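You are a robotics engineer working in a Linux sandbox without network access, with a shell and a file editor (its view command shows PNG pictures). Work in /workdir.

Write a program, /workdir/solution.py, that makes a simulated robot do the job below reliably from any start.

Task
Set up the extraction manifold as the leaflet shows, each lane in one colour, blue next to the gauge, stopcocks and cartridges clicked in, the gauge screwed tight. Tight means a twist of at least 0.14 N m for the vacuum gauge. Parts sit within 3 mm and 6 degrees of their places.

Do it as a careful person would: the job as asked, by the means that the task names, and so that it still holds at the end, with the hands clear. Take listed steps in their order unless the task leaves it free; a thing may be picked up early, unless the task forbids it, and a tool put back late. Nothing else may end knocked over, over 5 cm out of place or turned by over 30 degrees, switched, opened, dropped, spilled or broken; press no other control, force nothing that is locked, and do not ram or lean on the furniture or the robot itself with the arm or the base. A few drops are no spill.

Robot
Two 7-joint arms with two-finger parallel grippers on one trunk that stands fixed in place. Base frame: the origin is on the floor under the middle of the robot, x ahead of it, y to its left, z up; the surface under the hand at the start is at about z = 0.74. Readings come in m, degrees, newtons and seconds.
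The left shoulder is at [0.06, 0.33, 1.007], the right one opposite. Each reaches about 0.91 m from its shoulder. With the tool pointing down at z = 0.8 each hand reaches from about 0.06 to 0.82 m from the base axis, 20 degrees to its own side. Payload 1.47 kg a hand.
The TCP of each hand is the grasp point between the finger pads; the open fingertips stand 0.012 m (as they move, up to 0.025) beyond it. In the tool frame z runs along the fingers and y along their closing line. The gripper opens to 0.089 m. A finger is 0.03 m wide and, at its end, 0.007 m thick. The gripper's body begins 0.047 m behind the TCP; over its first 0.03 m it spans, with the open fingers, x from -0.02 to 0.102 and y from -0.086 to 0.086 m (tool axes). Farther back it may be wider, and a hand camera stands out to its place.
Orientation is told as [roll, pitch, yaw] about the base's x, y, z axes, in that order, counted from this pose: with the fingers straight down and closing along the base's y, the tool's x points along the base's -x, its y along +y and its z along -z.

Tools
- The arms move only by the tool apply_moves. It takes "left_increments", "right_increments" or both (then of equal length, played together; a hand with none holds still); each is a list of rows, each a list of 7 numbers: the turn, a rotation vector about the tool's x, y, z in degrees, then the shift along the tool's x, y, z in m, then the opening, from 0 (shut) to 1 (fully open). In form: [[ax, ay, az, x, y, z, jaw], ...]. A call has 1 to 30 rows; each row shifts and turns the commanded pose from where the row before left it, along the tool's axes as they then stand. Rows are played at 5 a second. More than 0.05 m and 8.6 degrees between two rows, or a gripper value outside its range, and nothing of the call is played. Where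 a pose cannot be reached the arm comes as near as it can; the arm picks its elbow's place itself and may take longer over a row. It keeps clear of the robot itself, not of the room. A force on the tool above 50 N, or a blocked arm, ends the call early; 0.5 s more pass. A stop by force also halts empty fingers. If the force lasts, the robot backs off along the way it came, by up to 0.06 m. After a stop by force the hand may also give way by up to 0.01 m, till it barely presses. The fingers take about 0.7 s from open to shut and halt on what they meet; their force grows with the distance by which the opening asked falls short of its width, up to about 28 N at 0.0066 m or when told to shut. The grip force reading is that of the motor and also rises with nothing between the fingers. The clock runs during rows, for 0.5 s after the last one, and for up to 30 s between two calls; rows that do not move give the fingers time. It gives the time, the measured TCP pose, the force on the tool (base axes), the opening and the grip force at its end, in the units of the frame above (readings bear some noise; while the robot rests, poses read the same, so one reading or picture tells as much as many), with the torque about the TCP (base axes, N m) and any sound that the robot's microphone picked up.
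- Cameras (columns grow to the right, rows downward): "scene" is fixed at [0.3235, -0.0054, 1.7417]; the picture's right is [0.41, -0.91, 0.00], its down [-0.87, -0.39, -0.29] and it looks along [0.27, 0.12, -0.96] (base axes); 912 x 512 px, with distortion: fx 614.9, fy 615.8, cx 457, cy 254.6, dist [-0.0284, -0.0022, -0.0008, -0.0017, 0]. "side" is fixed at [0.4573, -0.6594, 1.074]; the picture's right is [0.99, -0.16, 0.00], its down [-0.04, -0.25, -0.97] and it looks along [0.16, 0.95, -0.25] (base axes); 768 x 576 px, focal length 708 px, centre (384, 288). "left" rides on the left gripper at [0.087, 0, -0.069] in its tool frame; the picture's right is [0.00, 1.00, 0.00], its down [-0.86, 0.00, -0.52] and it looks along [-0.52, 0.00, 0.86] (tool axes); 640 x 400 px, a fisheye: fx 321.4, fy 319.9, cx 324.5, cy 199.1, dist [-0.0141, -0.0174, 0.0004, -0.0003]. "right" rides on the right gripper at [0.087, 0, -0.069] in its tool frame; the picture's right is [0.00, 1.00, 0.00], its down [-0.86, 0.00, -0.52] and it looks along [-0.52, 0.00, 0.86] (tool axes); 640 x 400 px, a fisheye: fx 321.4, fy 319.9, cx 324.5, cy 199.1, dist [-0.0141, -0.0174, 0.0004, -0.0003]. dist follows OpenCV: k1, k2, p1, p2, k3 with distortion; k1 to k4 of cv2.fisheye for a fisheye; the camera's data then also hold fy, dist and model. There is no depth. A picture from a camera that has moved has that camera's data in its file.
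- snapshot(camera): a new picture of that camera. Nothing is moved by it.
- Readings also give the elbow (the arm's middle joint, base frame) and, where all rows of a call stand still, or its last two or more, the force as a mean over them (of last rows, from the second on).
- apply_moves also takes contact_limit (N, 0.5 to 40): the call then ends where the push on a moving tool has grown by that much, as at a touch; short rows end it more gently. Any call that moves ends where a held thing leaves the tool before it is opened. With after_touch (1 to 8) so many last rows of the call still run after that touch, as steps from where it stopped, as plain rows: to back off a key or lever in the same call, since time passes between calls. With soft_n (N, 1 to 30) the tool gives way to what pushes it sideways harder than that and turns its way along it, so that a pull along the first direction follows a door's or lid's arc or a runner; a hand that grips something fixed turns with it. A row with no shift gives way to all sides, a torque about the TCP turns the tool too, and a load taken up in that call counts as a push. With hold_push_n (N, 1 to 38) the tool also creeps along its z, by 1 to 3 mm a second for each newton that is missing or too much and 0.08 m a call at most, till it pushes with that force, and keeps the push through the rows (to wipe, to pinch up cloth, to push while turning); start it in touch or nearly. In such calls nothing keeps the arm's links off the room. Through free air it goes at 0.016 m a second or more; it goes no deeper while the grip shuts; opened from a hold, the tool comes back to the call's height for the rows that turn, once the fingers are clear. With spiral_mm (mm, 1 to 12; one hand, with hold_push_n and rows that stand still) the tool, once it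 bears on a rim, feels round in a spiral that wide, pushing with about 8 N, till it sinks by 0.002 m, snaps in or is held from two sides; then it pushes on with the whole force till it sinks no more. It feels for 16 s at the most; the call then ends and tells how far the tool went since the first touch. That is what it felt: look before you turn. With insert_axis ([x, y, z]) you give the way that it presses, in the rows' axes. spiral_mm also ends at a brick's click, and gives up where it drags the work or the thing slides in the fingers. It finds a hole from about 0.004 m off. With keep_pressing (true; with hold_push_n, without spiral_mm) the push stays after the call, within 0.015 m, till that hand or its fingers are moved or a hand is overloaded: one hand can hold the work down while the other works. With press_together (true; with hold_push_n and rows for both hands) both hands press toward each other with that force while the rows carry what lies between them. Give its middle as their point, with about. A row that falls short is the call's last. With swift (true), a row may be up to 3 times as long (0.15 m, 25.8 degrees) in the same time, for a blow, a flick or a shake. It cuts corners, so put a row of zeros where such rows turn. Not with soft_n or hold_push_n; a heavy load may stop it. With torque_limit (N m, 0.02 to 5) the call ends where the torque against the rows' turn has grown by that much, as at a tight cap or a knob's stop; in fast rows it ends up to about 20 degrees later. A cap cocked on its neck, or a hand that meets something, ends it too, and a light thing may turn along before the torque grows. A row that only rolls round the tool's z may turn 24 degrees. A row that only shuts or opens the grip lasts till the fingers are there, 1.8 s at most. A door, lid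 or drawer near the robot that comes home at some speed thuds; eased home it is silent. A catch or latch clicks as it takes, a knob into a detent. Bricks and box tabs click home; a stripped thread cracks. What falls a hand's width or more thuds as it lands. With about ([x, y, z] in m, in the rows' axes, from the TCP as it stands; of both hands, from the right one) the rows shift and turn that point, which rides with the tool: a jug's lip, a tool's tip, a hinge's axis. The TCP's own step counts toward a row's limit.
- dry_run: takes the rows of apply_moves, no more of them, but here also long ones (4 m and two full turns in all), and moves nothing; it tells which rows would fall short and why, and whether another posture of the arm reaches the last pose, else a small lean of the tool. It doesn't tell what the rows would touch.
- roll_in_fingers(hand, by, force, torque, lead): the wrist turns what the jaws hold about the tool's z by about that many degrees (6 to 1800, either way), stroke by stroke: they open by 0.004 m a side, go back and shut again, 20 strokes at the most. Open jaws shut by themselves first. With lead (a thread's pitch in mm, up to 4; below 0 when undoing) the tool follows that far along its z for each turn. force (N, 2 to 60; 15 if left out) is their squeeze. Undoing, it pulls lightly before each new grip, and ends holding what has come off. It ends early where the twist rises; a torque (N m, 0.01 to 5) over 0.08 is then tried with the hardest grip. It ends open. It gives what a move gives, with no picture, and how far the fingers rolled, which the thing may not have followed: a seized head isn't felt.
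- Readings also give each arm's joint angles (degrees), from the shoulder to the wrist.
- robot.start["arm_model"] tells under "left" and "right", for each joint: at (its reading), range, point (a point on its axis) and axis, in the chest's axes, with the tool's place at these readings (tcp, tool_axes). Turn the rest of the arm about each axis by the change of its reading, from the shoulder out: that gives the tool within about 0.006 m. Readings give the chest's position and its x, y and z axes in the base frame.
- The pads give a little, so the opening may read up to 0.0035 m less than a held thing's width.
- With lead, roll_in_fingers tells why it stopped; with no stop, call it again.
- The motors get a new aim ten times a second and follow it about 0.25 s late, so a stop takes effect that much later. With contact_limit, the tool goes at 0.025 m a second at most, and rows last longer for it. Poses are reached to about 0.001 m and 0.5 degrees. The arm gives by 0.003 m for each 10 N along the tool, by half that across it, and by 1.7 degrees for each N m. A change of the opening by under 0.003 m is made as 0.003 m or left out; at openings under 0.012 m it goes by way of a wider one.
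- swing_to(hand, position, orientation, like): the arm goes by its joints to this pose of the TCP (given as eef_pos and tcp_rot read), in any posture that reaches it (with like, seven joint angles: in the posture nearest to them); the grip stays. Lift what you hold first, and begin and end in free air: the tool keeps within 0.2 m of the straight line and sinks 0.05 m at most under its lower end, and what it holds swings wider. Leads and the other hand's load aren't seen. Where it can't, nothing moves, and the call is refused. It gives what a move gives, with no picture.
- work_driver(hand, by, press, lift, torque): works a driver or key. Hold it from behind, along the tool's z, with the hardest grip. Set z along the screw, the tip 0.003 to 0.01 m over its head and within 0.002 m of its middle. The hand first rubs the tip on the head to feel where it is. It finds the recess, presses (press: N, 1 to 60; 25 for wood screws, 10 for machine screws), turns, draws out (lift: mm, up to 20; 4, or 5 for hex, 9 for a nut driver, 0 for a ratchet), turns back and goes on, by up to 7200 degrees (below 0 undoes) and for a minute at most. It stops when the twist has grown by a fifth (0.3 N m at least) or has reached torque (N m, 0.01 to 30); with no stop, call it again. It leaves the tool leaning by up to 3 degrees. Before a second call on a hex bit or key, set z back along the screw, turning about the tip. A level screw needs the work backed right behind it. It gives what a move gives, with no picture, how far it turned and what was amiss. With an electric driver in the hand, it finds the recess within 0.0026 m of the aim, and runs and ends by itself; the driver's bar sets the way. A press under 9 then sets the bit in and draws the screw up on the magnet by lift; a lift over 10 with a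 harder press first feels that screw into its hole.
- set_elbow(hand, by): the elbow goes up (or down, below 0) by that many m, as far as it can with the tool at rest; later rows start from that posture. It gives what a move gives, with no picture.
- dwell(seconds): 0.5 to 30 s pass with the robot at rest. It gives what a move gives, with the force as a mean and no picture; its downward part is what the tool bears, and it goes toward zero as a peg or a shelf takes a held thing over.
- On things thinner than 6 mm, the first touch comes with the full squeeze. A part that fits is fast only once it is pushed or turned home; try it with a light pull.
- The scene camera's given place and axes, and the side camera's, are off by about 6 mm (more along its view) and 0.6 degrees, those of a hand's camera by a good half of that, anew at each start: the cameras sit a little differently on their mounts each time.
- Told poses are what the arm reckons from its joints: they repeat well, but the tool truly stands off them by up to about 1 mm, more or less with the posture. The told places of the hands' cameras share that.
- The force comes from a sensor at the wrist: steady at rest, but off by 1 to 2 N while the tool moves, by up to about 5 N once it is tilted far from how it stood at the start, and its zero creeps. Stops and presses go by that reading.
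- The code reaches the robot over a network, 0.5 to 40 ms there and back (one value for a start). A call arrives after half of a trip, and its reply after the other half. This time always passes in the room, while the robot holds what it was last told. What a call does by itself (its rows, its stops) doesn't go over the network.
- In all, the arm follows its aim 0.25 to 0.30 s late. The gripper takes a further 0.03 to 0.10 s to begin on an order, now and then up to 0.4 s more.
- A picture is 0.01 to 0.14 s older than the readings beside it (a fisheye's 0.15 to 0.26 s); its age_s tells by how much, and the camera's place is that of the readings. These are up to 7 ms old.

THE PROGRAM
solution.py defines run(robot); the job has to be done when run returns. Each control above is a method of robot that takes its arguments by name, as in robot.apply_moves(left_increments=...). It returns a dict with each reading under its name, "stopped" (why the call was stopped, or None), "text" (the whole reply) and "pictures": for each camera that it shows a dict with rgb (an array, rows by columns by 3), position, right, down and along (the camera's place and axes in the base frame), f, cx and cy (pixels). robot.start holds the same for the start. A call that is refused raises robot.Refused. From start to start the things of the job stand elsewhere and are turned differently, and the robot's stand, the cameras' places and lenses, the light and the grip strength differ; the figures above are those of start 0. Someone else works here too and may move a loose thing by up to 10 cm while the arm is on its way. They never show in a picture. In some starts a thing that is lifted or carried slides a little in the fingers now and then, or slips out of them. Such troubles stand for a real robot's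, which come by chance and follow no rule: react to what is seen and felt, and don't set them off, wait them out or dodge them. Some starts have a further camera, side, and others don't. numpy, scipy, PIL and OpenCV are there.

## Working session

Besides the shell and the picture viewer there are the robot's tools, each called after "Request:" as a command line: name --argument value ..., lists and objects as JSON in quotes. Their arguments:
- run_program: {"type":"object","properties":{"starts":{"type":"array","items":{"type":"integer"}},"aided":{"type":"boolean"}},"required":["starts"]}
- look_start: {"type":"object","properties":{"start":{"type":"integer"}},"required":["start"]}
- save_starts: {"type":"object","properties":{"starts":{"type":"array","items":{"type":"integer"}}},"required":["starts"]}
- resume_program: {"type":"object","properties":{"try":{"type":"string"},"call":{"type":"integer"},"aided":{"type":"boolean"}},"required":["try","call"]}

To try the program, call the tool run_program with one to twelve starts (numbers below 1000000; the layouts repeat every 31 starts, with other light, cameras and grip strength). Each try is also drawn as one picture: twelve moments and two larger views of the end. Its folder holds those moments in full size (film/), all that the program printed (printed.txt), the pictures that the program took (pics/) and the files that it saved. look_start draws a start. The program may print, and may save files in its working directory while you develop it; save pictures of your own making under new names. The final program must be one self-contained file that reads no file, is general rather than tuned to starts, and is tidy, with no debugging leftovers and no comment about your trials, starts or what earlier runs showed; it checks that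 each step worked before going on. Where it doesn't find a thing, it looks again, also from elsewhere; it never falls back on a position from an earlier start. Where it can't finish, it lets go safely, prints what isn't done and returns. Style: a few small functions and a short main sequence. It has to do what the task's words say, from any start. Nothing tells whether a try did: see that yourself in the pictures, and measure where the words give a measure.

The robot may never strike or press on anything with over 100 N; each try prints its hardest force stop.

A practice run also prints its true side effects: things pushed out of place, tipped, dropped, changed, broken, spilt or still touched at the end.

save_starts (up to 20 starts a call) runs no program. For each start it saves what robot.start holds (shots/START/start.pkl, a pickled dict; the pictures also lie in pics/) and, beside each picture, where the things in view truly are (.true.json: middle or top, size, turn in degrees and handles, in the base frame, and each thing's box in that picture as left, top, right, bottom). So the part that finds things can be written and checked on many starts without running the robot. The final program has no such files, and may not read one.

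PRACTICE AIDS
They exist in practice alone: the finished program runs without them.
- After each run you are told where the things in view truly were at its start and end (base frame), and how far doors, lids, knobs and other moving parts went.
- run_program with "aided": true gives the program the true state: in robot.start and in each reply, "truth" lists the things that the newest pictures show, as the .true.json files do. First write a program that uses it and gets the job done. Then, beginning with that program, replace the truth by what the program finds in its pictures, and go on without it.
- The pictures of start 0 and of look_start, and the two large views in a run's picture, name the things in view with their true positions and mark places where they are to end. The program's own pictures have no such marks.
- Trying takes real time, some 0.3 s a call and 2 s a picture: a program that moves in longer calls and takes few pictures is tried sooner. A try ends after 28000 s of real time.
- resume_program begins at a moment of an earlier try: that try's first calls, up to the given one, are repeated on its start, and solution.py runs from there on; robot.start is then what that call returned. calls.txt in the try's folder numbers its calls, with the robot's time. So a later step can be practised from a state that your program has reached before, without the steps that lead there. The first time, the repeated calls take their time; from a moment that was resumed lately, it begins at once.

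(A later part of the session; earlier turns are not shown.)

```bash
cd /workdir; cat src/g_task.py
```

```text
# ---------------------------------------------------------------- picking up and putting down

def seats(bench, thing):
    """The poses in which a thing may be fitted, and their costs. A tube may be left to slide down the last bit."""
    spins = np.zeros(1) if thing.kind in PLATES else np.arange(0, 360, 5 if thing.lying else 15)
    spins, short = grid(spins, [0, 15] if thing.kind == 'tube' else [0])
    costs = short / 3 + (0 if thing.twist is None else np.abs(wrap(spins + thing.twist - HANDLES)) / 60)
    return bench.tank.pose @ seat(thing.kind, thing.colour) @ shift(z=short) @ turn('z', spins), costs


def clearings(bench, arm, thing, reserved=()):
    """The poses in which a thing may be put down on a free part of the bench, and their costs."""
    relief = Relief(bench.backdrop, [t for t in (bench.tray, bench.tank, *bench.loose, *reserved) if t is not thing])
    yaws = np.arange(0, 360, 20)
    if thing.kind in PLATES:
        return pose(free_spot(relief, [arm], thing.middle, 115)) @ turn('z', yaws), 0
    spot = free_spot(relief, bench.hands(arm), thing.middle, 55)
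    yaw, roll = grid(yaws, [0] if thing.lying else np.arange(0, 360, 15))
    lying = pose([*spot[:2], 0]) @ turn('z', yaw) @ laid(thing.kind, TABLE) @ shift(z=-KINDS[thing.kind].top / 2)
    heading, tilt = (yaw + 180, 60) if thing.kind == 'tube' else (yaw, 0)  # a tube has to be gripped from its open end
    regrasp = [effort(hand, aimed(spot + [0, 0, 0.026], heading, tilt), 0.03, relief) for hand in bench.hands(arm)]
    poses, costs = lying @ turn('z', roll), np.abs(wrap(heading)) / 60 + np.min(regrasp, 0)
    if thing.kind == 'gauge':  # if there is no room to tip it onto its side, it is moved as it is
        underneath = pose([*thing.middle[:2], level_under(thing.middle, bench.supports())])
        return np.vstack([poses, pose(spot) @ turn('z', yaws) @ inv(underneath) @ thing.pose]), np.r_[costs, 0 * yaws + 15]
    return poses, costs


def plan_for(bench, arm, thing, reserved):
    """An arm and a grasp for a thing. If it is in the way or can't be fitted with any grasp, also where it is to go."""
    relief, options = bench.relief([thing]), []
    for aside, (extra, hand) in itertools.product((False, True), zip((0, 5), bench.hands(arm))):
        extra += REGRASP * (aside and not reserved)
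        if (not (thing.kind == 'gauge' and thing.upright) if aside else not reserved) and all(extra < plan.cost for _, plan, _ in options):
            goals = clearings(bench, hand, thing, reserved) if aside else seats(bench, thing)
            plan = choose_grasp(hand, thing, goals, relief, not aside)
            options.append((hand, plan._replace(cost=plan.cost + extra), goals if aside else None))
    return min(options, key=lambda option: option[1].cost)


def draw_tray(bench, arm, way):
    """Presses on the tray with shut fingers, draws it a short way along the bench, and looks it over anew."""
    before, relief = bench.tray.pose, bench.relief([bench.tray])
    x, y, heading = grid(np.arange(-100, 101, 10), np.arange(-40, 41, 10), range(0, 360, 30))
    tools = aimed((before @ shift(x, y, 22))[:, :3, 3] + [0, 0, fingertip(0)], heading)
    lever = np.abs(np.cross(tools[:, :3, 3] - before[:3, 3], way / norm(way))[:, 2])
    cost = effort(arm, tools, 0, relief) + effort(arm, pose(way) @ tools, 0, Relief(bench.backdrop, bench.manifold()))
    tool = tools[np.argmin(cost + detour(arm, tools) + 200 * lever)]
    if np.isinf(cost.min()):
        raise Trouble('there is no room for the fingers on the tray')
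    hover(bench, arm, Plan(tool, 0, 0, 0))
    arm.move(shift(z=-3) @ tool, step=0.005, contact_limit=3)
    log('on tray', (arm.tool - tool)[:3, 3] / MM, way, carry(inv(before), tool[:3, 3]))  #dev
    if arm.tool[2, 3] < tool[2, 3] + 3 * MM:
        arm.rest(3, hold_push_n=8, keep_pressing=True)
        arm.move(pose(way) @ arm.tool, step=0.003, hold_push_n=8)
    rise(arm, relief)
    bench.survey()
    bench.sweep(arm)
    bench.tray_drawn += (bench.tray.pose - before)[:3, 3]
    log('tray drawn', bench.tray_drawn, bearing(bench.tray.pose[:3, 0]) - bearing(before[:3, 0]))  #dev


def make_room(bench, arm, thing, reserved):
    """Draws the tray aside, or moves a neighbour, if that makes a part much easier to grip. Returns whether it did."""
    def meets(one, things, margin=3, backdrop=0 * bench.backdrop):
        return Relief(backdrop, things).above(carry(one.pose, outline(one)) * [1, 1, 0] + [0, 0, TABLE], margin).min() < -5 * MM

    def cost_with(tray, others):
        trial = copy.copy(bench)
        trial.tray, trial.loose = tray, others
        may_lean = bench.fumbled == str(thing) and thing.lying and meets(thing, [tray, *others], 9)
        return plan_for(trial, arm, thing, reserved)[1].cost + 2 * REGRASP * may_lean

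    others = [t for t in bench.loose if t is not thing]
    options = [(cost_with(bench.tray, others), None)]
    stowed = [t for t in others if level_under(t.middle, [bench.tray]) > TABLE]
    beside = [t for t in others if t not in stowed]
    fixed = [thing, *bench.manifold(), *(t for t in beside if t.kind not in PARTS)]
    for angle, length in itertools.product(range(0, 360, 45), (0.02, 0.036) if level_under(thing.middle, [bench.tray]) == TABLE else ()):
        way = length * rotation('z', angle + bearing(bench.tray.pose[:3, 0]))[:, 0]
        tray, *riding = [replace(t, pose=pose(way) @ t.pose) for t in (bench.tray, *stowed)]
        if norm(bench.tray_drawn + way) < 0.038 and not meets(tray, fixed, 3, bench.backdrop):
            extra = 8 + 100 * length + sum((2 if t.lying else 20) * meets(tray, [t]) for t in beside)
            options.append((cost_with(tray, riding + beside) + extra, functools.partial(draw_tray, bench, arm, way)))
    for other in others:
        if other.kind in PARTS and apart(other.middle, thing.middle) < 0.1 and not reserved:
            extra = REGRASP + plan_for(bench, arm, other, [thing])[1].cost
            options.append((cost_with(bench.tray, [t for t in others if t is not other]) + extra,
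                            functools.partial(pick, bench, arm, other.kind, other.colour, [thing])))
    least, remedy = min(options, key=lambda option: option[0])
    log('make room', thing, options[0][0], least, remedy and remedy.args[2:4], len(options), check=thing)  #dev
    bench.fumbled = None
    if remedy:
        remedy()
    return bool(remedy)


def hover(bench, arm, plan):
    bench.use(arm).gap = plan.gap
    relief, points = bench.relief(), np.vstack([arm.points, hand_points(round(plan.gap, 3))])
    travel(arm, relief.lifted(plan.tool[None], points, 0.05)[0], relief)


def grip(bench, arm, thing, plan):
    """Comes down on a thing, grips it, and lifts it clear."""
    relief, touch = bench.relief([thing]), thing.lying and plan.gap < 0.04
    arm.gap, bench.fumbled = plan.gap, str(thing)
    arm.missed.append(plan.tool)
    arm.move(pose([0, 0, arm.tool[2, 3] - plan.tool[2, 3]]) @ plan.tool)
    arm.move(shift(z=-2 if touch else 0.5) @ plan.tool, step=0.005, contact_limit=2.5 if touch else 4)
    log('descended', (arm.tool - plan.tool)[:3, 3] / MM, arm.reply['stopped'])  #dev
    if arm.tool[2, 3] > plan.tool[2, 3] + 3 * MM:
        raise Trouble(f'the fingers met something on their way to {thing}')
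    if arm.grip(0) < min(KINDS[thing.kind].width * MM, plan.width) - 4.5 * MM:
        raise Trouble(f'the fingers missed {thing}')
    log('gripped', thing, float(arm.read('grip_width')), plan.width, plan.gap)  #dev
    bench.loose.remove(thing)
    bench.fumbled, arm.missed = None, []
    held = inv(arm.tool) @ thing.pose
    held[1, 3] = (inv(plan.tool) @ thing.pose)[1, 3]  # the fingers centre it
    arm.load, arm.taken = replace(thing, pose=held), plan
    rise(arm, relief)
    if thing.kind == 'stopcock' and thing.lying and arm.read('grip_width') < 0.016 < plan.width:
        held[1, 3], arm.load.twist = 0, 180  # the squeeze has rolled its handle upward
        arm.taken = plan._replace(width=0.013)
    log('lifted', float(arm.read('grip_width')), check=replace(arm.load, pose=arm.tool @ held))  #dev


def put_down(bench, arm, tool):
    """Lowers the load to a tool pose, or until it rests, and lets go."""
    relief = bench.relief()
    travel(arm, relief.lifted(tool[None], arm.points)[0], relief)
    arm.move(shift(z=-20) @ tool, step=0.005, contact_limit=3)
    bench.loose.append(replace(arm.load, pose=tool @ arm.load.pose))
    log('put down', (arm.tool - tool)[:3, 3] / MM, check=bench.loose[-1])  #dev
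    let_go(bench, arm)


def let_go(bench, arm):
    """Opens the fingers a little and draws the hand up."""
    if arm.gap == 0:
        width = max(arm.read('grip_width') + MM, arm.taken.width if arm.load else 0.013)
        arm.load = None
        arm.grip(width + RELEASE)
    rise(arm, bench.relief())


def pick(bench, arm, kind, colour, reserved=()):
    """Looks at a thing from close above and picks it up. Returns the arm that holds it, or None if it was set aside."""
    for looks in range(8):
        thing = bench.find(arm, kind, colour)
        arm, plan, goals = plan_for(bench, arm, thing, reserved)
        awkward = kind in PARTS and (plan.cost > REGRASP or bench.fumbled == str(thing))
        if awkward and looks and make_room(bench, arm, thing, reserved):
            continue
        if np.isinf(plan.cost) or awkward and not looks:
            log('awkward', thing, plan.cost, check=thing)  #dev
            sides = np.abs(wrap(np.arange(0, 360, 15) - 90 * looks)) / 20
            bench.confirm(bench.look_at(bench.use(arm), thing.middle, costs=sides), thing)
            continue
        hover(bench, arm, plan)
        hidden = bench.relief([thing]).hides(thing.middle, arm.tool[None])[0]
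        seen = bench.confirm(arm.look(), thing)
        log('hover', thing, plan.cost, hidden, seen and (seen.score, (seen.middle - thing.middle) / MM, seen.twist), check=seen)  #dev
        if hidden and not seen:
            bench.loose.append(seen := thing)
        if not seen:
            continue
        hand, closer, goals = plan_for(bench, arm, seen, reserved)
        if np.isinf(closer.cost):
            continue
        log('plan', hand.name, closer.cost, 'aside' if goals else 'direct', closer.gap, closer.tool[:3, 0].round(1), closer.tool[:3, 2].round(1))  #dev
        way = inv(plan.tool) @ closer.tool
        if hand is not arm or norm(way[:3, 3]) > 0.025 or np.trace(way[:3, :3]) < 2.7:
            if looks < 2 or apart(seen.middle, thing.middle) > 5 * MM:
                continue
            hover(bench, hand, closer)
        grip(bench, hand, seen, closer)
        if not goals:
            return hand
        return put_down(bench, hand, placing(hand, hand.load.pose, closer.width, goals, bench.relief())[0])
    raise Trouble(f'{Thing(kind, colour)} could not be picked up')


def take(bench, arm, thing):
    """Picks a thing up with a grip that lets it be fitted. Returns the arm that holds it."""
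    for _ in range(5):
        if hand := pick(bench, arm, thing.kind, thing.colour):
            return hand
    raise Trouble(f'there is no good grip for {thing}')


# ---------------------------------------------------------------- fitting

def seat_pose(bench, arm):
    """The easiest tool pose with which the load sits in its seat."""
    tool, cost = placing(arm, arm.load.pose, arm.taken.width, seats(bench, arm.load), bench.relief())
    if np.isinf(cost):
        raise Trouble(f'the seat of {arm.load} cannot be reached')
    return tool


def check_hold(arm, view):
    """Measures how the rack or the lid hangs in the fingers. One that has slid hangs askew, and has to be gripped anew."""
    T = arm.tool @ arm.load.pose
    seen, _, agreeing = adjust(sightings(view, lanes_of(arm.load.kind), T, 0.015), T, 5 * MM)
    log('in hand', agreeing, (inv(T) @ seen)[:3, 3] / MM, wrap(bearing(seen[:3, 0]) - bearing(T[:3, 0])))  #dev
    if agreeing > 1:
        arm.load.pose = inv(arm.tool) @ seen
        if apart(seen[:3, 3], T[:3, 3]) > 2.5 * MM or abs(wrap(bearing(seen[:3, 0]) - bearing(T[:3, 0]))) > 2:
            raise Trouble(f'{arm.load} has slid in the fingers')


def lower(arm, tool, entry, spiral):
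    """Lowers the load into its seat with a light push, feeling for the hole if it meets the rim. True if it is in."""
    def short():
        log('  lower', (arm.tool - tool)[:3, 3] / MM, arm.reply['stopped'], arm.read('ft_force'), arm.heard, check=replace(arm.load, pose=arm.tool @ arm.load.pose))  #dev
        return (arm.tool[2, 3] - tool[2, 3]) / MM

    def push(force):
        arm.move(shift(z=-6) @ tool, step=0.002 if entry < 20 else 0.004, contact_limit=force)
        return short()

    arm.rest(1)
    arm.move(shift(z=entry + 7) @ tool, step=0.005, contact_limit=4)
    touch, slack = push(4), max(4.5, entry / 4)
    if touch < 2.5 or push(9) < max(slack, min(touch - 1.5, 7)):
        return True
    if spiral:
        arm.rest(hold_push_n=8, spiral_mm=spiral, insert_axis=(-arm.tool[2, :3]).tolist())
    return short() < slack + 0.5 or 'snap' in arm.heard


def insert(bench, arm):
    """Carries the load to the manifold and sets it into its seat."""
    thing, large = arm.load, arm.load.kind in PLATES
    by_rim = thing.kind == 'cartridge' and thing.pose[2, 2] < -0.7  # held so, it would creep in the fingers in a spiral
    bench.left.heard = bench.right.heard = ''
    for radius in (2.5, 4.5):
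        view = bench.measure(arm, thing.kind, posture(arm.side, seat_pose(bench, arm)[None])[0][0])
        if large:
            check_hold(arm, view)
        tool, relief = seat_pose(bench, arm), bench.relief()
        travel(arm, relief.lifted(tool[None], arm.points)[0], relief)
        for sideways in (0, 1.8, -1.8) if by_rim else (0,):
            if lower(arm, tool @ shift(y=sideways), KINDS[thing.kind].entry, 0 if large or by_rim else radius):
                return
        rise(arm, relief)
    raise Trouble(f'{thing} does not go into its seat')


def click(bench, arm):
    """Presses the gripped part home. Returns whether it has been heard to click."""
    for force in (24, 32):
        arm.move(shift(z=-force / 2) @ arm.tool, step=0.001, contact_limit=force)
        log('press', arm.tool[:3, 3], arm.reply['stopped'], arm.read('ft_force'), arm.heard)  #dev
        if 'snap' in bench.left.heard + bench.right.heard:
            return True


def regrip(bench, arm, depth, headings, spins=0, costs=0):
    """Grips the thing that was fitted last from above, so that it can be turned by a spin. Returns which way it took."""
    thing = bench.manifold()[-1]
    width = KINDS[thing.kind].width * MM
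    gap = width + RELEASE + 0.004 * (thing.kind == 'cartridge')
    start = aimed(thing.at(KINDS[thing.kind].top - depth + fingertip(width) / MM), headings)
    end = start @ turn('z', -spins)
    relief = Relief(bench.backdrop, bench.manifold()[:-1])
    winding = np.abs(posture(arm.side, end)[0] - posture(arm.side, start)[0]).max(-1) > np.abs(spins) + 20
    k = np.argmin(costs + effort(arm, start, gap, relief) + effort(arm, end, gap, relief) + 50 * winding + detour(arm, start))
    arm.gap = gap
    travel(arm, shift(z=depth + 20) @ start[k], bench.relief())
    arm.rest(1)
    arm.move(start[k], step=0.005, contact_limit=4)
    if arm.tool[2, 3] > start[k, 2, 3] + 4 * MM or not -0.003 < arm.grip(0) - width < 0.005:
        raise Trouble(f'the fingers missed {thing}')
    return k


def turn_handle(bench, arm, thing):
    """Turns a stopcock that rests in its port till its handle points to the front. Ends with it gripped."""
    for _ in range(6):
        view = bench.inspect(arm, thing, [thing.twist], 0.6)  # the grip will tell for sure
        if not view:
            raise Trouble(f'{thing} does not stand in its port')
        yaw, under = bearing(bench.tank.pose[:3, 0]), moved(inv(seat('stopcock', thing.colour)), bench.stack(thing.colour)[:1])
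        twist, facing = find_handle(view, bench.manifold()[-1], under), bearing(arm.tool[:3, 0]) - yaw
        log('handle', thing.twist, twist, facing, check=(seen := replace(bench.manifold()[-1], twist=twist)))  #dev
        askew = abs(wrap(twist - facing))
        if askew > 50:
            thing.twist = facing + 100
            continue
        thing.twist = twist
        off = wrap(HANDLES - thing.twist)
        skew, spin = grid([0, -10, 10, 180], np.array([off, off / 2]))
        k = regrip(bench, arm, 16, yaw + thing.twist + skew, spin, np.minimum(np.abs(skew), 10) / 10 + 20 * (spin != off))
        log('turn', skew[k], spin[k], float(arm.read('grip_width')), check=seen)  #dev
        if abs(spin[k]) > 1.5:
            arm.move(arm.tool @ turn('z', -spin[k]))
            thing.twist += spin[k]
        if abs(off) < 10 and spin[k] == off and askew < 36:
            return
        let_go(bench, arm)
    raise Trouble(f'the handle of {thing} could not be turned')


def tighten(arm):
    """Screws the gripped gauge on. Returns whether it got tight."""
    arm.load, arm.gap = None, 0.05
    for _ in range(4):
        stopped = arm.call('roll_in_fingers', hand=arm.name, by=720, force=25, torque=0.2, lead=1.0)
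        log('roll', stopped, arm.tool[:3, 3])  #dev
        if stopped:
            return 'torque asked' in stopped


def fasten(bench, arm, thing):
    """Screws or clicks a thing home that rests in its seat, and lets go of it."""
    if thing.kind == 'stopcock' or thing.kind == 'gauge' and arm.tool[2, 2] > -0.99:
        let_go(bench, arm)
    if thing.kind == 'stopcock':
        turn_handle(bench, arm, thing)
    elif thing.kind in ('gauge', 'cartridge') and not arm.load:
        regrip(bench, arm, 16, np.arange(0, 360, 15))
    if thing.kind == 'gauge' and not tighten(arm) or thing.kind in ('stopcock', 'cartridge') and not click(bench, arm):
        raise Trouble(f'{thing} does not hold fast')
    let_go(bench, arm)


def fit(bench, thing, again):
    """Fetches a thing, fits it, and looks whether it is in place."""
    arm = bench.use(bench.left if thing.kind in PLATES else bench.right)
    if not (again and bench.inspect(arm, thing)):
        below = Thing('stopcock', thing.colour, twist=HANDLES)
        if again and thing.kind == 'cartridge' and not bench.inspect(arm, below):
            fit(bench, below, False)
        arm = take(bench, arm, thing)
        insert(bench, arm)
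        if thing.kind == 'stopcock':
            thing.twist = bearing((inv(bench.tank.pose) @ arm.tool @ arm.load.pose)[:3, 0]) + (arm.load.twist or 0)
        bench.fitted.append(replace(thing, pose=seat(thing.kind, thing.colour)))
    fasten(bench, arm, thing)
    if not bench.inspect(arm, thing, [HANDLES] if thing.kind == 'stopcock' else (-90, 90)):
        raise Trouble(f'{thing} is not in its place')
    log('FITTED', thing, check=bench.manifold()[-1])  #dev


# ---------------------------------------------------------------- moving the tank

def work_poses(tank):
    """Sets of tool poses of which one each is needed at the tank: upright over both ends, level from both sides."""
    yaw = bearing(tank[:3, 0])
    upright = [aimed(carry(tank, [x, 0, 0.17]), yaw + np.arange(0, 360, 90)) for x in (-0.074, 0.137)]
    level = [aimed(carry(tank, [x, 0, 0.136]), yaw + side + np.arange(-21, 22, 14), 90) @ shift(z=-19)
             for x in (-0.04, 0.04) for side in (-90, 90)]
    return np.array(upright + level)


def tank_route(bench, movable):
    """The cost and the stops of a way, of one or two straight legs, on which the tank gets to where it is best worked on."""
    T, relief, body = bench.tank.pose, bench.relief([bench.tank, *movable]), outline(bench.tank)
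    x, y = grid(np.arange(0.36 - T[0, 3], 0.1, 0.015), np.arange(-0.3, 0.3, 0.015))
    here, ways = np.zeros(3), np.stack([x, y, 0 * x], -1)

    def free(shifts, margin):
        return relief.clearance(pose(shifts) @ T, body, margin) > 0

    def crowding(shifts):
        parts = Relief(bench.backdrop, [t for t in bench.loose if t.kind in PARTS[1:]])
        return sum(parts.clearance(pose(shifts) @ T, body * [1, 1, 0], margin) < 0 for margin in (36, 48, 60, 72))

    def straight(a, b):
        line = np.linspace(a, b, 25)
        return np.all(free(line, 6) | (norm(line, axis=-1) < 0.012))

    ways = np.vstack([here, ways[free(ways, 9)]])
    tools = pose(ways)[:, None, None] @ work_poses(T)
    strain = np.minimum(*(posture(side, tools.reshape(-1, 4, 4))[1] + 2 * (side > 0) for side in (-1, 1)))
    cost = strain.reshape(tools.shape[:3]).min(-1).clip(0, 20).sum(-1) / 2
    cost += 30 * np.maximum(apart(ways + T[:3, 3], shoulder(-1)) - 0.56, 0) + 2 * ~free(ways, 30) + 2 * crowding(ways)
    cost += 60 * np.maximum(apart(ways + T[:3, 3], shoulder(1)) - 0.6, 0) + 3 * norm(ways, axis=-1) + 3 * ways.any(-1)
    corners = [way for way in ways[1::5] if straight(here, way)]
    for k in np.argsort(cost):
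        goal = ways[k]
        for via in [here] + sorted(corners, key=lambda via: norm(via) + norm(goal - via))[:30]:
            if straight(via, goal):
                log('tank goal', len(movable), via, goal + T[:3, 3], cost[k], cost[0])  #dev
                return cost[k], [stop for stop in (via, goal) if stop.any()]


def clear_route(bench):
    """Chooses the tank's way. Where that pays, it sets aside what lies there."""
    lid = [t for t in bench.loose if t.kind == 'lid']
    choices = [[], lid, lid + [t for t in bench.loose if t.lying]]
    costs, routes = zip(*(tank_route(bench, movable) for movable in choices))
    k = np.argmin(np.add(costs, (0, 4, 12)))
    lane = [replace(bench.tank, pose=pose(way) @ bench.tank.pose)
            for a, b in itertools.pairwise([np.zeros(3), *routes[k]]) for way in np.linspace(a, b, 60)]
    in_the_way = [t for t in choices[k] if Relief(bench.backdrop, lane).above(carry(t.pose, outline(t)) * [1, 1, 0], 9).min() < -0.83]
    for thing in in_the_way:
        pick(bench, bench.left, thing.kind, thing.colour, lane)
    return clear_route(bench) if in_the_way else routes[k]


def bring_near(bench, thing, again):
    """Draws the tank by one of its long walls to where both arms reach it."""
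    arm = bench.use(bench.left)
    route = clear_route(bench)
    if not route:
        return
    bench.measure(arm)
    T, relief, gap = bench.tank.pose, bench.relief(), 0.019
    side, heading, tilt = grid([-1, 1], [0, 180], [-20, -10, 0, 10, 20])
    walls = carry(T, np.outer(side, [0, 0.0386, 0]) + [0, 0, 0.085])
    tools = aimed(walls, bearing(T[:3, 0]) + heading, tilt) @ shift(z=-8)
    cost = effort(arm, tools, gap, relief) + sum(posture(arm.side, pose(way) @ tools)[1] for way in route)
    cost += np.abs(tilt) / 5 + detour(arm, tools) - 3 * side * (T[:3, 1] @ route[0]) / norm(route[0])
    tool, arm.gap = tools[np.argmin(cost)], gap
    travel(arm, relief.lifted(tool[None], arm.points)[0], relief)
    arm.rest(1)
    arm.move(tool, step=0.005, contact_limit=4)
    if arm.tool[2, 3] > tool[2, 3] + 5 * MM or not 0.004 < arm.grip(0) < 0.01:
        raise Trouble('the fingers missed the wall of the tank')
    start = arm.tool
    arm.move(shift(z=5) @ start)  # this takes most of the weight off its feet
    for a, b in itertools.pairwise([np.zeros(3)] + route):
        arm.move(pose(b - a) @ arm.tool, step=0.012)
        log('drag', (arm.tool - pose(b) @ start)[:3, 3] / MM, arm.read('ft_force'), arm.read('grip_width'), arm.reply['stopped'])  #dev
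    arm.move(shift(z=-5) @ arm.tool, step=0.002)
    bench.tank.pose = pose((arm.tool - start)[:3, 3] * [1, 1, 0]) @ T
    let_go(bench, arm)
    bench.measure(arm)


# ---------------------------------------------------------------- the job

def get_bearings(bench, thing, again):
    """Finds everything, and measures how the left hand's camera and the scene camera sit."""
    bench.survey()
    rack = bench.find(bench.left, 'rack', None)
    T = bench.calibrate(bench.left, rack.pose)
    bench.survey()
    if apart(bench.find(bench.left, 'rack', None).middle, rack.middle) > 3 * MM:
        raise Trouble('the rack has been moved meanwhile')
    bench.scene_error = (rack.pose - T)[:3, 3] * [1, 1, 0]
    for known in (bench.tank, bench.tray, *bench.loose):
        known.pose = pose(-bench.scene_error) @ known.pose


def find_small_parts(bench, thing, again):
    """Measures how the right hand's camera sits, and looks over the tray with it."""
    bench.calibrate(bench.use(bench.right), bench.tank.pose @ seat('rack'))
    bench.sweep(bench.right)


def make_safe(bench):
    """Puts down what the hands hold, lets go, and takes the arms out of the way."""
    for arm in (bench.left, bench.right):
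        if arm.load:
            rise(arm, bench.relief())
            tool, cost = arm.taken.tool, np.inf
            if arm.load.kind in PARTS:
                goals = clearings(bench, arm, replace(arm.load, pose=tool @ arm.load.pose))
                aside, cost = placing(arm, arm.load.pose, arm.taken.width, goals, bench.relief())
            put_down(bench, arm, aside if cost < 12 else tool)
        let_go(bench, arm)
        bench.park(arm)


def work(bench, steps):
    """Runs the steps and strikes them off. After trouble it makes all safe, looks at the bench anew, and tries again."""
    failures, troubled = Counter(), False
    while steps:
        checkpoint(bench, steps)  #dev
        step, thing = steps[0]
        try:
            if troubled:
                make_safe(bench)
                bench.survey()
            step(bench, thing, failures[thing] > 0)
            troubled, _ = False, steps.pop(0)
        except Exception as trouble:
            print(f'Trouble: {trouble}.')
            log('TROUBLE', trouble, '' if isinstance(trouble, Trouble) else 'CRASH ' + traceback.format_exc())  #dev
            troubled, failures[thing] = True, failures[thing] + 1
            if failures[thing] == 7:
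                return
            if failures[thing] == 3 and step is fit:  # others of its kind may be in its way, so they go first
                steps.insert(sum(getattr(other, 'kind', None) == thing.kind for _, other in steps) - 1, steps.pop(0))


def job():
    def each(kind, colours=LANES):
        return [(fit, Thing(kind, colour, twist=HANDLES if kind == 'stopcock' else None)) for colour in colours]

    inner_first = sorted(LANES, key=lambda colour: abs(LANES[colour]))  # there is little room beside the knob
    return [(get_bearings, 'finding the things'), (fit, Thing('rack')), (bring_near, 'moving the tank'),
            (find_small_parts, 'finding the small parts'), *each('tube'), (fit, Thing('lid')), (fit, Thing('gauge')),
            *each('stopcock', inner_first), *each('cartridge')]


def run(robot):
    bench, steps = Bench(robot), job()
    work(bench, steps)
    if steps:
        print('Gave up. Not fitted:', ', '.join(str(thing) for step, thing in steps if step is fit))
    else:
        print('The manifold is set up.')
    try:
        make_safe(bench)
    except Exception as trouble:
        print(f'The arms stay where they are: {trouble}.')
```

```bash
cd /workdir; cat src/d_arm.py src/f_bench.py
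```

```text
# ---------------------------------------------------------------- the arms

OPEN, RELEASE = 0.089, 0.007  # the widest opening; how far the fingers open to let go
DOWN = turn('y', 180)
LINKS = [(0, 0, 0), (0, 0, 0), (0.0525, 0, 0.293), (-0.0775, 0, 0.3426), (0, 0, 0), (-0.076, 0, 0.097), (0, 0, 0.1497)]
CAMERA = pose([0.087, 0, -0.069], np.array([[0, 1, 0], [-0.8557, 0, -0.5175], [-0.5175, 0, 0.8557]]).T)
FINGER = [((-15, 15), (0, 7), (-12, 0)), ((-15, 15), (0, 12.5), (-38, -12)), ((-10, 10), (0, 20), (-46, -38)),
          ((-7, 7), (0, 31), (-52, -46)), ((-7, 7), (0, 41), (-58, -52)), ((-7, 7), (0, 50), (-72, -58))]
PALM = [((-21, 30), (-54, 54), (-77, -46)), ((-41, 41), (-55, 55), (-120, -77)), ((-61, -33), (-30, 30), (-124, -77)),
        ((30, 115), (-17, 17), (-104, -55)), ((-48, 48), (-48, 48), (-260, -120))]


def shoulder(side):
    return np.array([0.06, 0.33 * side, 1.007])


def fingertip(gap):
    """How far the fingertips stand beyond the TCP at an opening."""
    return np.interp(gap, [0, 0.013, 0.027, 0.044, 0.067, 0.089], [0.0247, 0.0254, 0.0256, 0.024, 0.020, 0.0128])


def shell(xs, ys, zs, spacing):
    """Points all over the faces of a box given in mm."""
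    ticks = [np.linspace(a, b, int(abs(b - a) / spacing) + 2) for a, b in (xs, ys, zs)]
    points = np.stack(np.meshgrid(*ticks), -1).reshape(-1, 3)
    return MM * points[np.any((points == points.min(0)) | (points == points.max(0)), axis=1)]


def outline(thing):
    """Points all over a thing, in its own frame."""
    return np.vstack([shell(*np.array([points.min(0), points.max(0)]).T / MM, 10) for _, points in thing.solids])


@functools.cache
def hand_points(gap):
    finger = np.vstack([shell(*part, 7) for part in FINGER]) + [0, gap / 2, fingertip(gap)]
    return np.vstack([finger, finger * [1, -1, 1], *(shell(*part, 16) for part in PALM)])


def forward(side, joints):
    """The tool's pose for each row of joint angles."""
    R, p = np.eye(3), shoulder(side)
    for axis, angle, link in zip('zyzyzyz', joints.T, LINKS):
        R = R @ rotation(axis, -side * angle if axis == 'z' else angle)
        p = p + R @ link
    return pose(p, R * [-1, -1, 1])


def zyz(R):
    return np.degrees([np.arctan2(R[:, 1, 2], R[:, 0, 2]), np.arccos(np.clip(R[:, 2, 2], -1, 1)),
                       np.arctan2(R[:, 2, 1], -R[:, 2, 0])])


def inverse(side, tools, flare):
    """Joint angles for tool poses, with the elbow swung out by so many degrees, and the strain of each posture."""
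    z = tools[:, :3, 2]
    wrist = target = tools[:, :3, 3] - 0.2467 * z - shoulder(side)
    for _ in range(12):
        d = norm(wrist, axis=-1)
        bend = np.arccos(np.clip((d * d - 0.2977 ** 2 - 0.3513 ** 2) / (2 * 0.2977 * 0.3513), -1, 1))
        lean = np.arccos(wrist[:, 2] / d) - np.arctan2(0.3513 * np.sin(bend), 0.2977 + 0.3513 * np.cos(bend))
        upper = (Rotation.from_rotvec(-side * flare * wrist / d[:, None], degrees=True).as_matrix()
                 @ rotation('z', bearing(wrist)) @ rotation('y', np.degrees(lean) - 10.16))
        fore = upper @ rotation('y', np.degrees(bend) + 22.91)
        offset = fore[:, :, 2] - z * np.sum(fore[:, :, 2] * z, -1, keepdims=True)
        miss = target - 0.076 * offset / (norm(offset, axis=-1, keepdims=True) + 1e-9) - wrist
        wrist = wrist + 0.7 * miss
    q = np.stack([*zyz(upper), np.degrees(bend) + 22.91, *zyz(fore.transpose(0, 2, 1) @ tools[:, :3, :3] * [-1, -1, 1])], -1)
    q[:, :3] = np.where(np.abs(q[:, 2:3]) > 90, wrap(q[:, :3] * [1, -1, 1] + [180, 0, 180]), q[:, :3])
    q[:, ::2] *= -side
    room = (apart(wrist + shoulder(side), shoulder(-side)) - 0.245) / (3 * MM)  # from the other arm
    spare = np.min([q[:, 3] - 38, 165 - q[:, 3], q[:, 5] - 14, 150 - q[:, 5], 168 - np.abs(q[:, ::2]).max(-1), room], 0)
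    strain = flare / 15 + np.abs(q[:, 2]) / 60 + np.maximum(15 - spare, 0) / 5
    return q, np.where((spare > 0) & (norm(miss, axis=-1) < 2 * MM), strain, np.inf)


def posture(side, tools):
    """The easiest joint angles for each tool pose, and their strain; that is infinite for a pose out of reach."""
    joints, strains = zip(*(inverse(side, tools, flare) for flare in (0, 30, 60)))
    pick = np.argmin(strains, 0), np.arange(len(tools))
    return np.array(joints)[pick], np.array(strains)[pick]


class Arm:
    def __init__(self, robot, name):
        self.robot, self.name, self.side = robot, name, 1 if name == 'left' else -1
        self.reply, self.mount, self.gap = robot.start, CAMERA, OPEN
        self.load = None  # the thing held, with its pose in the tool's frame
        self.taken = None  # the plan by which it was gripped
        self.heard = ''
        self.slips = []  # the places where it lost a load
        self.missed = []  # the tool poses of grips that got nothing
        self.shunned = []  # the joint angles of postures that led to trouble

    def read(self, what):
        return np.array(self.reply[f'{self.name}_{what}'])

    @property
    def tool(self):
        roll, pitch, yaw = self.read('tcp_rot')
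        return pose(self.read('eef_pos')) @ turn('z', yaw) @ turn('y', pitch) @ turn('x', roll) @ DOWN

    @property
    def points(self):
        """Points all over the hand and what it holds, in the tool's frame."""
        hand = hand_points(round(max(self.gap, float(self.read('grip_width'))), 3))
        return np.vstack([hand, carry(self.load.pose, outline(self.load))]) if self.load else hand

    def call(self, control, **arguments):
        """Runs one of the robot's controls. Returns why it stopped early, if it did."""
        try:
            self.reply = getattr(self.robot, control)(**arguments)
        except self.robot.Refused as refusal:
            raise Trouble(f'the {self.name} arm refused a move: {refusal}') from None
        self.heard += ''.join(line for line in self.reply['text'].splitlines() if 'heard' in line)
        if self.load and self.gap == 0 and (self.read('grip_width') < 0.004 or 'left the tool' in str(self.reply['stopped'])):
            lost, self.load = self.load, None
            self.slips.append(self.tool[:3, 3])
            raise Trouble(f'{lost} slipped out of the fingers')
        return self.reply['stopped']

    def play(self, rows, **options):
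        rows = [[*map(float, row), min(float(self.gap) / OPEN, 1)] for row in rows]
        for first in range(0, len(rows), 30):
            if stopped := self.call('apply_moves', **{f'{self.name}_increments': rows[first:first + 30]}, **options):
                return stopped

    def rest(self, rows=2, **options):
        return self.play(np.zeros((rows, 6)), **options)

    def grip(self, gap):
        self.gap = gap
        self.rest(3)
        return float(self.read('grip_width'))

    def move(self, goal, step=0.02, **options):
        """Moves the tool in a straight line."""
        way = inv(self.tool) @ goal
        swing = Rotation.from_matrix(way[:3, :3]).as_rotvec(degrees=True)
        count = int(max(norm(way[:3, 3]) / step, norm(swing) / 8)) + 1
        slides = Rotation.from_rotvec(-np.outer(np.arange(count), swing) / count, degrees=True).apply(way[:3, 3] / count)
        return self.play([[*swing / count, *slide] for slide in slides] + [np.zeros(6)], **options)

    def swing(self, joints, goal):
        """Goes to a pose by the joints."""
        R = goal[:3, :3] @ DOWN[:3, :3]
        yaw = bearing(R[:, 0]) if abs(R[2, 0]) < 0.9999 else bearing(R[:, 1]) - 90
        R = rotation('z', -yaw) @ R
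        angles = np.degrees([np.arctan2(-R[1, 2], R[1, 1]), np.arctan2(-R[2, 0], R[0, 0])]).tolist() + [float(wrap(yaw))]
        if stopped := self.call('swing_to', hand=self.name, position=goal[:3, 3].tolist(), orientation=angles, like=joints.tolist()):
            raise Trouble(f'the {self.name} arm was stopped on its way: {stopped}')

    def look(self):
        self.rest()
        return View(self.robot.snapshot(camera=self.name)['pictures'][self.name], self.tool @ self.mount)


# ---------------------------------------------------------------- what is known of the bench

def seat(kind, colour=None):
    """Where a thing belongs, in the tank's frame."""
    return shift(137 if kind == 'gauge' else LANES.get(colour, 0), 0, KINDS[kind].seat)


def seated(kind, colour=None):
    return moved(seat(kind, colour), shape(kind, colour))


def lanes_of(kind):
    return [(ring if kind == 'rack' else port)(colour) for colour in LANES]


class Bench:
    def __init__(self, robot):
        self.robot, self.left, self.right = robot, Arm(robot, 'left'), Arm(robot, 'right')
        self.tank = self.tray = self.scene = None
        self.loose, self.fitted = [], []  # the poses of fitted things are in the tank's frame
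        self.backdrop = np.full(Relief.SIZE[::-1], TABLE - 0.004, np.float32)
        self.scene_error, self.tray_drawn = np.zeros(3), np.zeros(3)
        self.fumbled = None  # the name of the thing that the last grip did not get

    def has(self, kind, colour=None):
        return any((thing.kind, thing.colour) == (kind, colour) for thing in self.fitted)

    def known(self, kind, colour=None):
        return max((t for t in self.loose if (t.kind, t.colour) == (kind, colour)), key=lambda t: t.score, default=None)

    def manifold(self):
        return [self.tank] + [replace(t, pose=self.tank.pose @ t.pose) for t in self.fitted] if self.tank else []

    def supports(self):
        return [self.tray] + [t for t in self.manifold() if t.kind == 'lid']

    def relief(self, without=()):
        things = [t for t in (self.tray, *self.loose) if t and t not in without]
        return Relief(self.backdrop, things + ([] if self.tank in without else self.manifold()))

    def stack(self, colour):
        """The solids that show in one lane of the manifold, in the tank's frame."""
        base, kinds = ('lid', PARTS[1:]) if self.has('lid') else ('rack', PARTS[:1])
        solids = moved(seat(base), (port if base == 'lid' else ring)(colour))
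        return solids + [solid for kind in kinds if self.has(kind, colour) for solid in seated(kind, colour)]

    def marks(self, kind):
        """The marks by which the seat for a kind of thing is measured."""
        if not self.has('rack'):
            return [[foot] for foot in FEET] + [BRASS]
        if kind in PARTS:
            return [self.stack(colour) for colour in LANES if not self.has(kind, colour)]
        return [self.stack(colour) for colour in LANES] + [BRASS] * 2

    def hands(self, first):
        """The arms whose cameras have been measured, the given one first."""
        return sorted((arm for arm in (self.left, self.right) if arm.mount is not CAMERA), key=lambda arm: arm is not first)

    def park(self, arm):
        goal = aimed([0.33, 0.66 * arm.side, 1.0], 0)
        if apart(arm.tool[:3, 3], goal[:3, 3]) > 0.02:
            travel(arm, goal, self.relief())

    def use(self, arm):
        self.park(self.right if arm is self.left else self.left)
        return arm

    def survey(self):
        """Parks the arms and finds everything anew, roughly, in the scene picture."""
        self.park(self.left)
        self.park(self.right)
        picture = self.robot.snapshot(camera='scene')['pictures']['scene']
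        axes = np.array([picture['right'], picture['down'], picture['along']]).T
        view = self.scene = View(picture, pose(picture['position'] - self.scene_error, axes))
        tank, tray = self.spot(view, 'tank'), find_tray(view, 2 * MM)
        if min(tank.score, tray.score) < 0.25:
            raise Trouble('the tank or the tray is not to be seen')
        self.tank, self.tray, self.loose = Thing('tank', None, tank.pose), Thing('tray', None, tray.pose), []
        for kind in ('rack', 'lid', 'gauge'):
            if not self.has(kind) and kind not in [arm.load.kind for arm in (self.left, self.right) if arm.load]:
                found = self.spot(view, kind)
                self.loose += [Thing(kind, None, found.pose, found.score)] * int(found.score > 0.4)
        self.backdrop = find_backdrop(view, [self.tray, *self.loose, *self.manifold()])
        self.observe(view, self.tray.middle, 0.36, 1.2 * MM)
        log('survey', *[f'{t}@{t.middle.round(3)}' for t in self.loose], f'tank {tank.score:.2f} tray {tray.score:.2f}', check=self.tank)  #dev

    def spot(self, view, kind, step=1.5 * MM):
        """Finds one of the large things in the scene picture."""
        if kind == 'gauge':
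            return best(find_gauge(view, self.tray.at(42), reach, self.supports(), 1.2 * MM) for reach in (0.13, 0.8))
        if kind != 'tank':
            return find_by_lanes(view, shape(kind), step)
        if not self.has('rack'):
            return find_by_brass(view, BRASS + FEET, step)
        plate = seated('lid' if self.has('lid') else 'rack')[1]
        solids = [plate, *sum(map(self.stack, LANES), []), *(seated('gauge') if self.has('gauge') else BRASS)]
        return best([find_by_lanes(view, solids, step), swivel(view, solids, self.tank.pose, 3, step)]
                    + [find_by_brass(view, solids, step) for _ in range(not self.has('lid'))])

    def observe(self, view, centre, radius, step=0.7 * MM):
        """Updates the tray and the small parts near a place from a picture. Returns the parts seen."""
        tray = swivel(view, self.tray.solids, self.tray.pose, 2, 1.5 * MM)
        if tray.score > 0.35:
            self.tray.pose = tray.pose
        for thing in self.manifold() + [t for t in self.loose if t.kind not in PARTS]:
            for colour in LANES:
                view.erase(colour, [solid for solid in moved(thing.pose, thing.solids) if solid[0] == colour])
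        largest = 6000 if level_under(centre, self.supports()) > 0.8 else 1700  # on the lid a part is close to the camera
        backdrop, centre = Relief(self.backdrop, []), view.onto(centre, TRAY_TOP + 0.01)

        def spots(colour):
            return [p for p in view.spots(colour, centre[2], most=largest) if apart(p, centre) < radius and backdrop.above(p) > -0.03]

        wanted = {colour: [kind for kind in PARTS if not self.has(kind, colour)] for colour in LANES}
        seen = find_parts(view, wanted, spots, self.supports(), step)
        for part in seen:
            part.score *= 1 if step < MM else 0.5
        self.loose = [old for old in self.loose if not any(same_patch(view, old, new) for new in seen)] + seen
        return seen

    def observe_gauge(self, view, centre, radius):
        """Updates the gauge from a close picture, if that shows it near a place, and better than it is known."""
        seen, old = find_gauge(view, centre, radius, self.supports(), 0.5 * MM), self.known('gauge')
        if seen.score > (old.score if old else 0.4):
            self.loose = [t for t in self.loose if t is not old] + [seen]
        return [t for t in self.loose if t is seen]

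    def look_at(self, arm, point, ahead=0, height=90, headings=np.arange(0, 360, 15), costs=0, then=None):
        """Takes a picture with the point so many mm ahead of the tool toward the camera, and below it."""
        relief = self.relief()
        heading, tilt = grid(headings, [-20, -10, 0, 10, 20, 30, 40])
        tools = relief.lifted(aimed(point, heading, tilt) @ shift(-ahead, 0, -height), arm.points)
        cost = posture(arm.side, tools)[1] + detour(arm, tools, then) + np.abs(tilt) / 7 + np.resize(costs, len(tools))
        cost += 20 * norm(tools[:, :3, 3] - point, axis=-1) + 4 * relief.hides(point + [0, 0, 0.01], tools)
        travel(arm, tools[np.argmin(cost)], relief)
        return arm.look()

    def calibrate(self, arm, T):
        """Measures how the hand's camera sits, from three sides of the rack. Returns the rack's pose."""
        centre = carry(T, [0, 0, 0.04])
        outward = bearing(centre - shoulder(arm.side))
        views = [self.look_at(arm, centre, 0, 115, outward + angle + np.array([-15, 0, 15])) for angle in (-100, 0, 100)]
        mount = np.eye(4)
        for reach in (0.025, 0.005):
            seen = [s for view in views for s in sightings(View(view.picture, view.camera @ mount), lanes_of('rack'), T, reach)]
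            T, change, agreeing = adjust(seen, T, 0.2 * MM, 1)
            mount = mount @ change
            log('calibrate', arm.name, agreeing, len(seen), mount[:3, 3] / MM, Rotation.from_matrix(mount[:3, :3]).as_rotvec(degrees=True), check=('rack', T))  #dev
        if agreeing < max(8, len(seen) - 1):
            raise Trouble(f'the {arm.name} camera does not see the rack clearly')
        arm.mount = arm.mount @ mount
        return T

    def measure(self, arm, kind=None, then=None):
        """Measures where the manifold stands, by the marks for a kind of thing. Returns the picture."""
        marks = self.marks(kind)
        for _ in range(3):
            T = self.tank.pose
            middle = np.mean([points.mean(0) for mark in marks for _, points in mark], 0)
            point = carry(T, [middle[0] / 2, 0, 0.12 if self.has('lid') else 0.06])
            angles = np.array([-120, -105, -90, -75, -60, 60, 75, 90, 105, 120])
            view = self.look_at(arm, point, 50, 70, bearing(T[:3, 0]) + angles, np.abs(np.abs(angles) - 90) / 10, then)
            seen = sightings(view, marks, T, 0.02)
            T, _, agreeing = adjust(seen, T)
            log('measure', kind, agreeing, len(seen), len(marks), (inv(self.tank.pose) @ T)[:3, 3] / MM, check=('tank', T))  #dev
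            if agreeing > min(len(marks) / 2, 2):
                self.tank.pose = flat(*T[:2, 3], TABLE, bearing(T[:3, 0]))
                return view
            self.survey()
        raise Trouble('the manifold is not to be seen clearly')

    def inspect(self, arm, thing, facing=(-90, 90), strictness=0.87):
        """Looks at a thing's seat from a side, and notes whether it is there. Returns the picture and its pose, if so."""
        place = replace(thing, pose=seat(thing.kind, thing.colour))
        self.fitted = [t for t in self.fitted if (t.kind, t.colour) != (thing.kind, thing.colour)]
        bare = self.stack(thing.colour) if thing.colour else []
        self.fitted.append(place)
        angle, side = grid(np.arange(-30, 31, 15), facing)
        top = carry(self.tank.pose, place.at(KINDS[thing.kind].top - 12))
        view = self.look_at(arm, top, 0, 65, bearing(self.tank.pose[:3, 0]) + side + angle, np.abs(angle) / 15)
        paint = shaded if thing.kind == 'stopcock' else list
        there, empty = (match(view, paint(solids), self.tank.pose, 0.012, 0.6 * MM) if solids else Match(0, None, 0)
                        for solids in (bare + seated(thing.kind, thing.colour), bare))
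        log('inspect', thing, there.score, there.weight, empty.score, empty.weight, (there.pose - self.tank.pose)[:3, 3] / MM, check=replace(place, pose=there.pose @ place.pose))  #dev
        if there.score > (0.25 if bare else 0.3) and there.weight > strictness * empty.weight:
            self.tank.pose = there.pose
            return view
        self.fitted.pop()

    def sweep(self, arm):
        """Looks over the tray from both its ends, and at each part seen only roughly."""
        for end in (-1, 1):
            point = carry(self.tray.pose, [0.05 * end, 0, 0.04])
            self.observe(self.look_at(arm, point, -10, 150), point, 0.17)
        for part in [t for t in self.loose if t.kind in PARTS and t.score < 0.45]:
            if part in self.loose and self.known(part.kind, part.colour).score < 0.45:
                self.loose.remove(part)
                self.observe(self.look_at(arm, part.middle), part.middle, 0.06)

    def search(self, arm, kind, colour):
        """Looks for a small thing from close by: wherever its colour shows and all over the bench, likely places first."""
        observe, paint, least, sure = (self.observe, colour, 8, 0.6) if colour else (self.observe_gauge, 'dark', 150, 0.48)
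        leads = [t.middle for t in self.loose if t.colour == colour] + self.scene.spots(paint, TRAY_TOP, least)
        self.loose = [t for t in self.loose if (t.kind, t.colour) != (kind, colour)]
        x, y = grid(np.arange(0.37, 0.9, 0.14), np.arange(-0.5, 0.6, 0.14))
        places = np.array([*leads, *np.stack([x, y, 0 * x + TRAY_TOP], -1)])
        far = apart(places[:, None], [self.tray.middle, *self.left.slips, *self.right.slips]).min(1)
        for point in places[np.argsort(far + 0.2 * (np.arange(len(places)) >= len(leads)))]:
            point[2] = max(point[2], level_under(point, self.supports()))
            hands = [hand for hand in self.hands(arm) if apart(point, shoulder(hand.side)) < 0.8]
            if hands and point[0] > 0.22 and self.scene.shows(point) and Relief(self.backdrop, []).above(point) > 0:
                seen = observe(self.look_at(self.use(hands[0]), point, -10, 130), point, 0.14)
                log('search', point, *[f'{t} {t.score:.2f}' for t in seen if t.colour == colour], check=self.known(kind, colour))  #dev
                if self.known(kind, colour) and self.known(kind, colour).score > sure:
                    return

    def find(self, arm, kind, colour):
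        """Where a loose thing is. If that isn't known, it is looked for."""
        if not self.known(kind, colour):
            self.survey()
            if kind not in PLATES:
                self.search(arm, kind, colour)
        if not self.known(kind, colour):
            raise Trouble(f'{Thing(kind, colour)} is not to be found')
        return self.known(kind, colour)

    def confirm(self, view, thing):
        """The thing as a close picture shows it, or None if it isn't there."""
        self.loose.remove(thing)
        if thing.kind not in PLATES:
            seen = self.observe(view, thing.middle, 0.07) if thing.colour else self.observe_gauge(view, thing.middle, 0.04)
            return max((t for t in seen if (t.kind, t.colour) == (thing.kind, thing.colour)), key=lambda t: t.score, default=None)
        T, _, agreeing = adjust(sightings(view, lanes_of(thing.kind), thing.pose, 0.025), thing.pose)
        if agreeing > 2:
            self.loose.append(replace(thing, pose=flat(*T[:2, 3], TABLE, bearing(T[:3, 0])), score=1))
            return self.loose[-1]


def same_patch(view, old, new):
    """Whether two sightings of one colour lie at the same spot of a picture."""
    return old.colour == new.colour and apart(view.onto(old.middle, new.middle[2]), new.middle) < 0.014
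```

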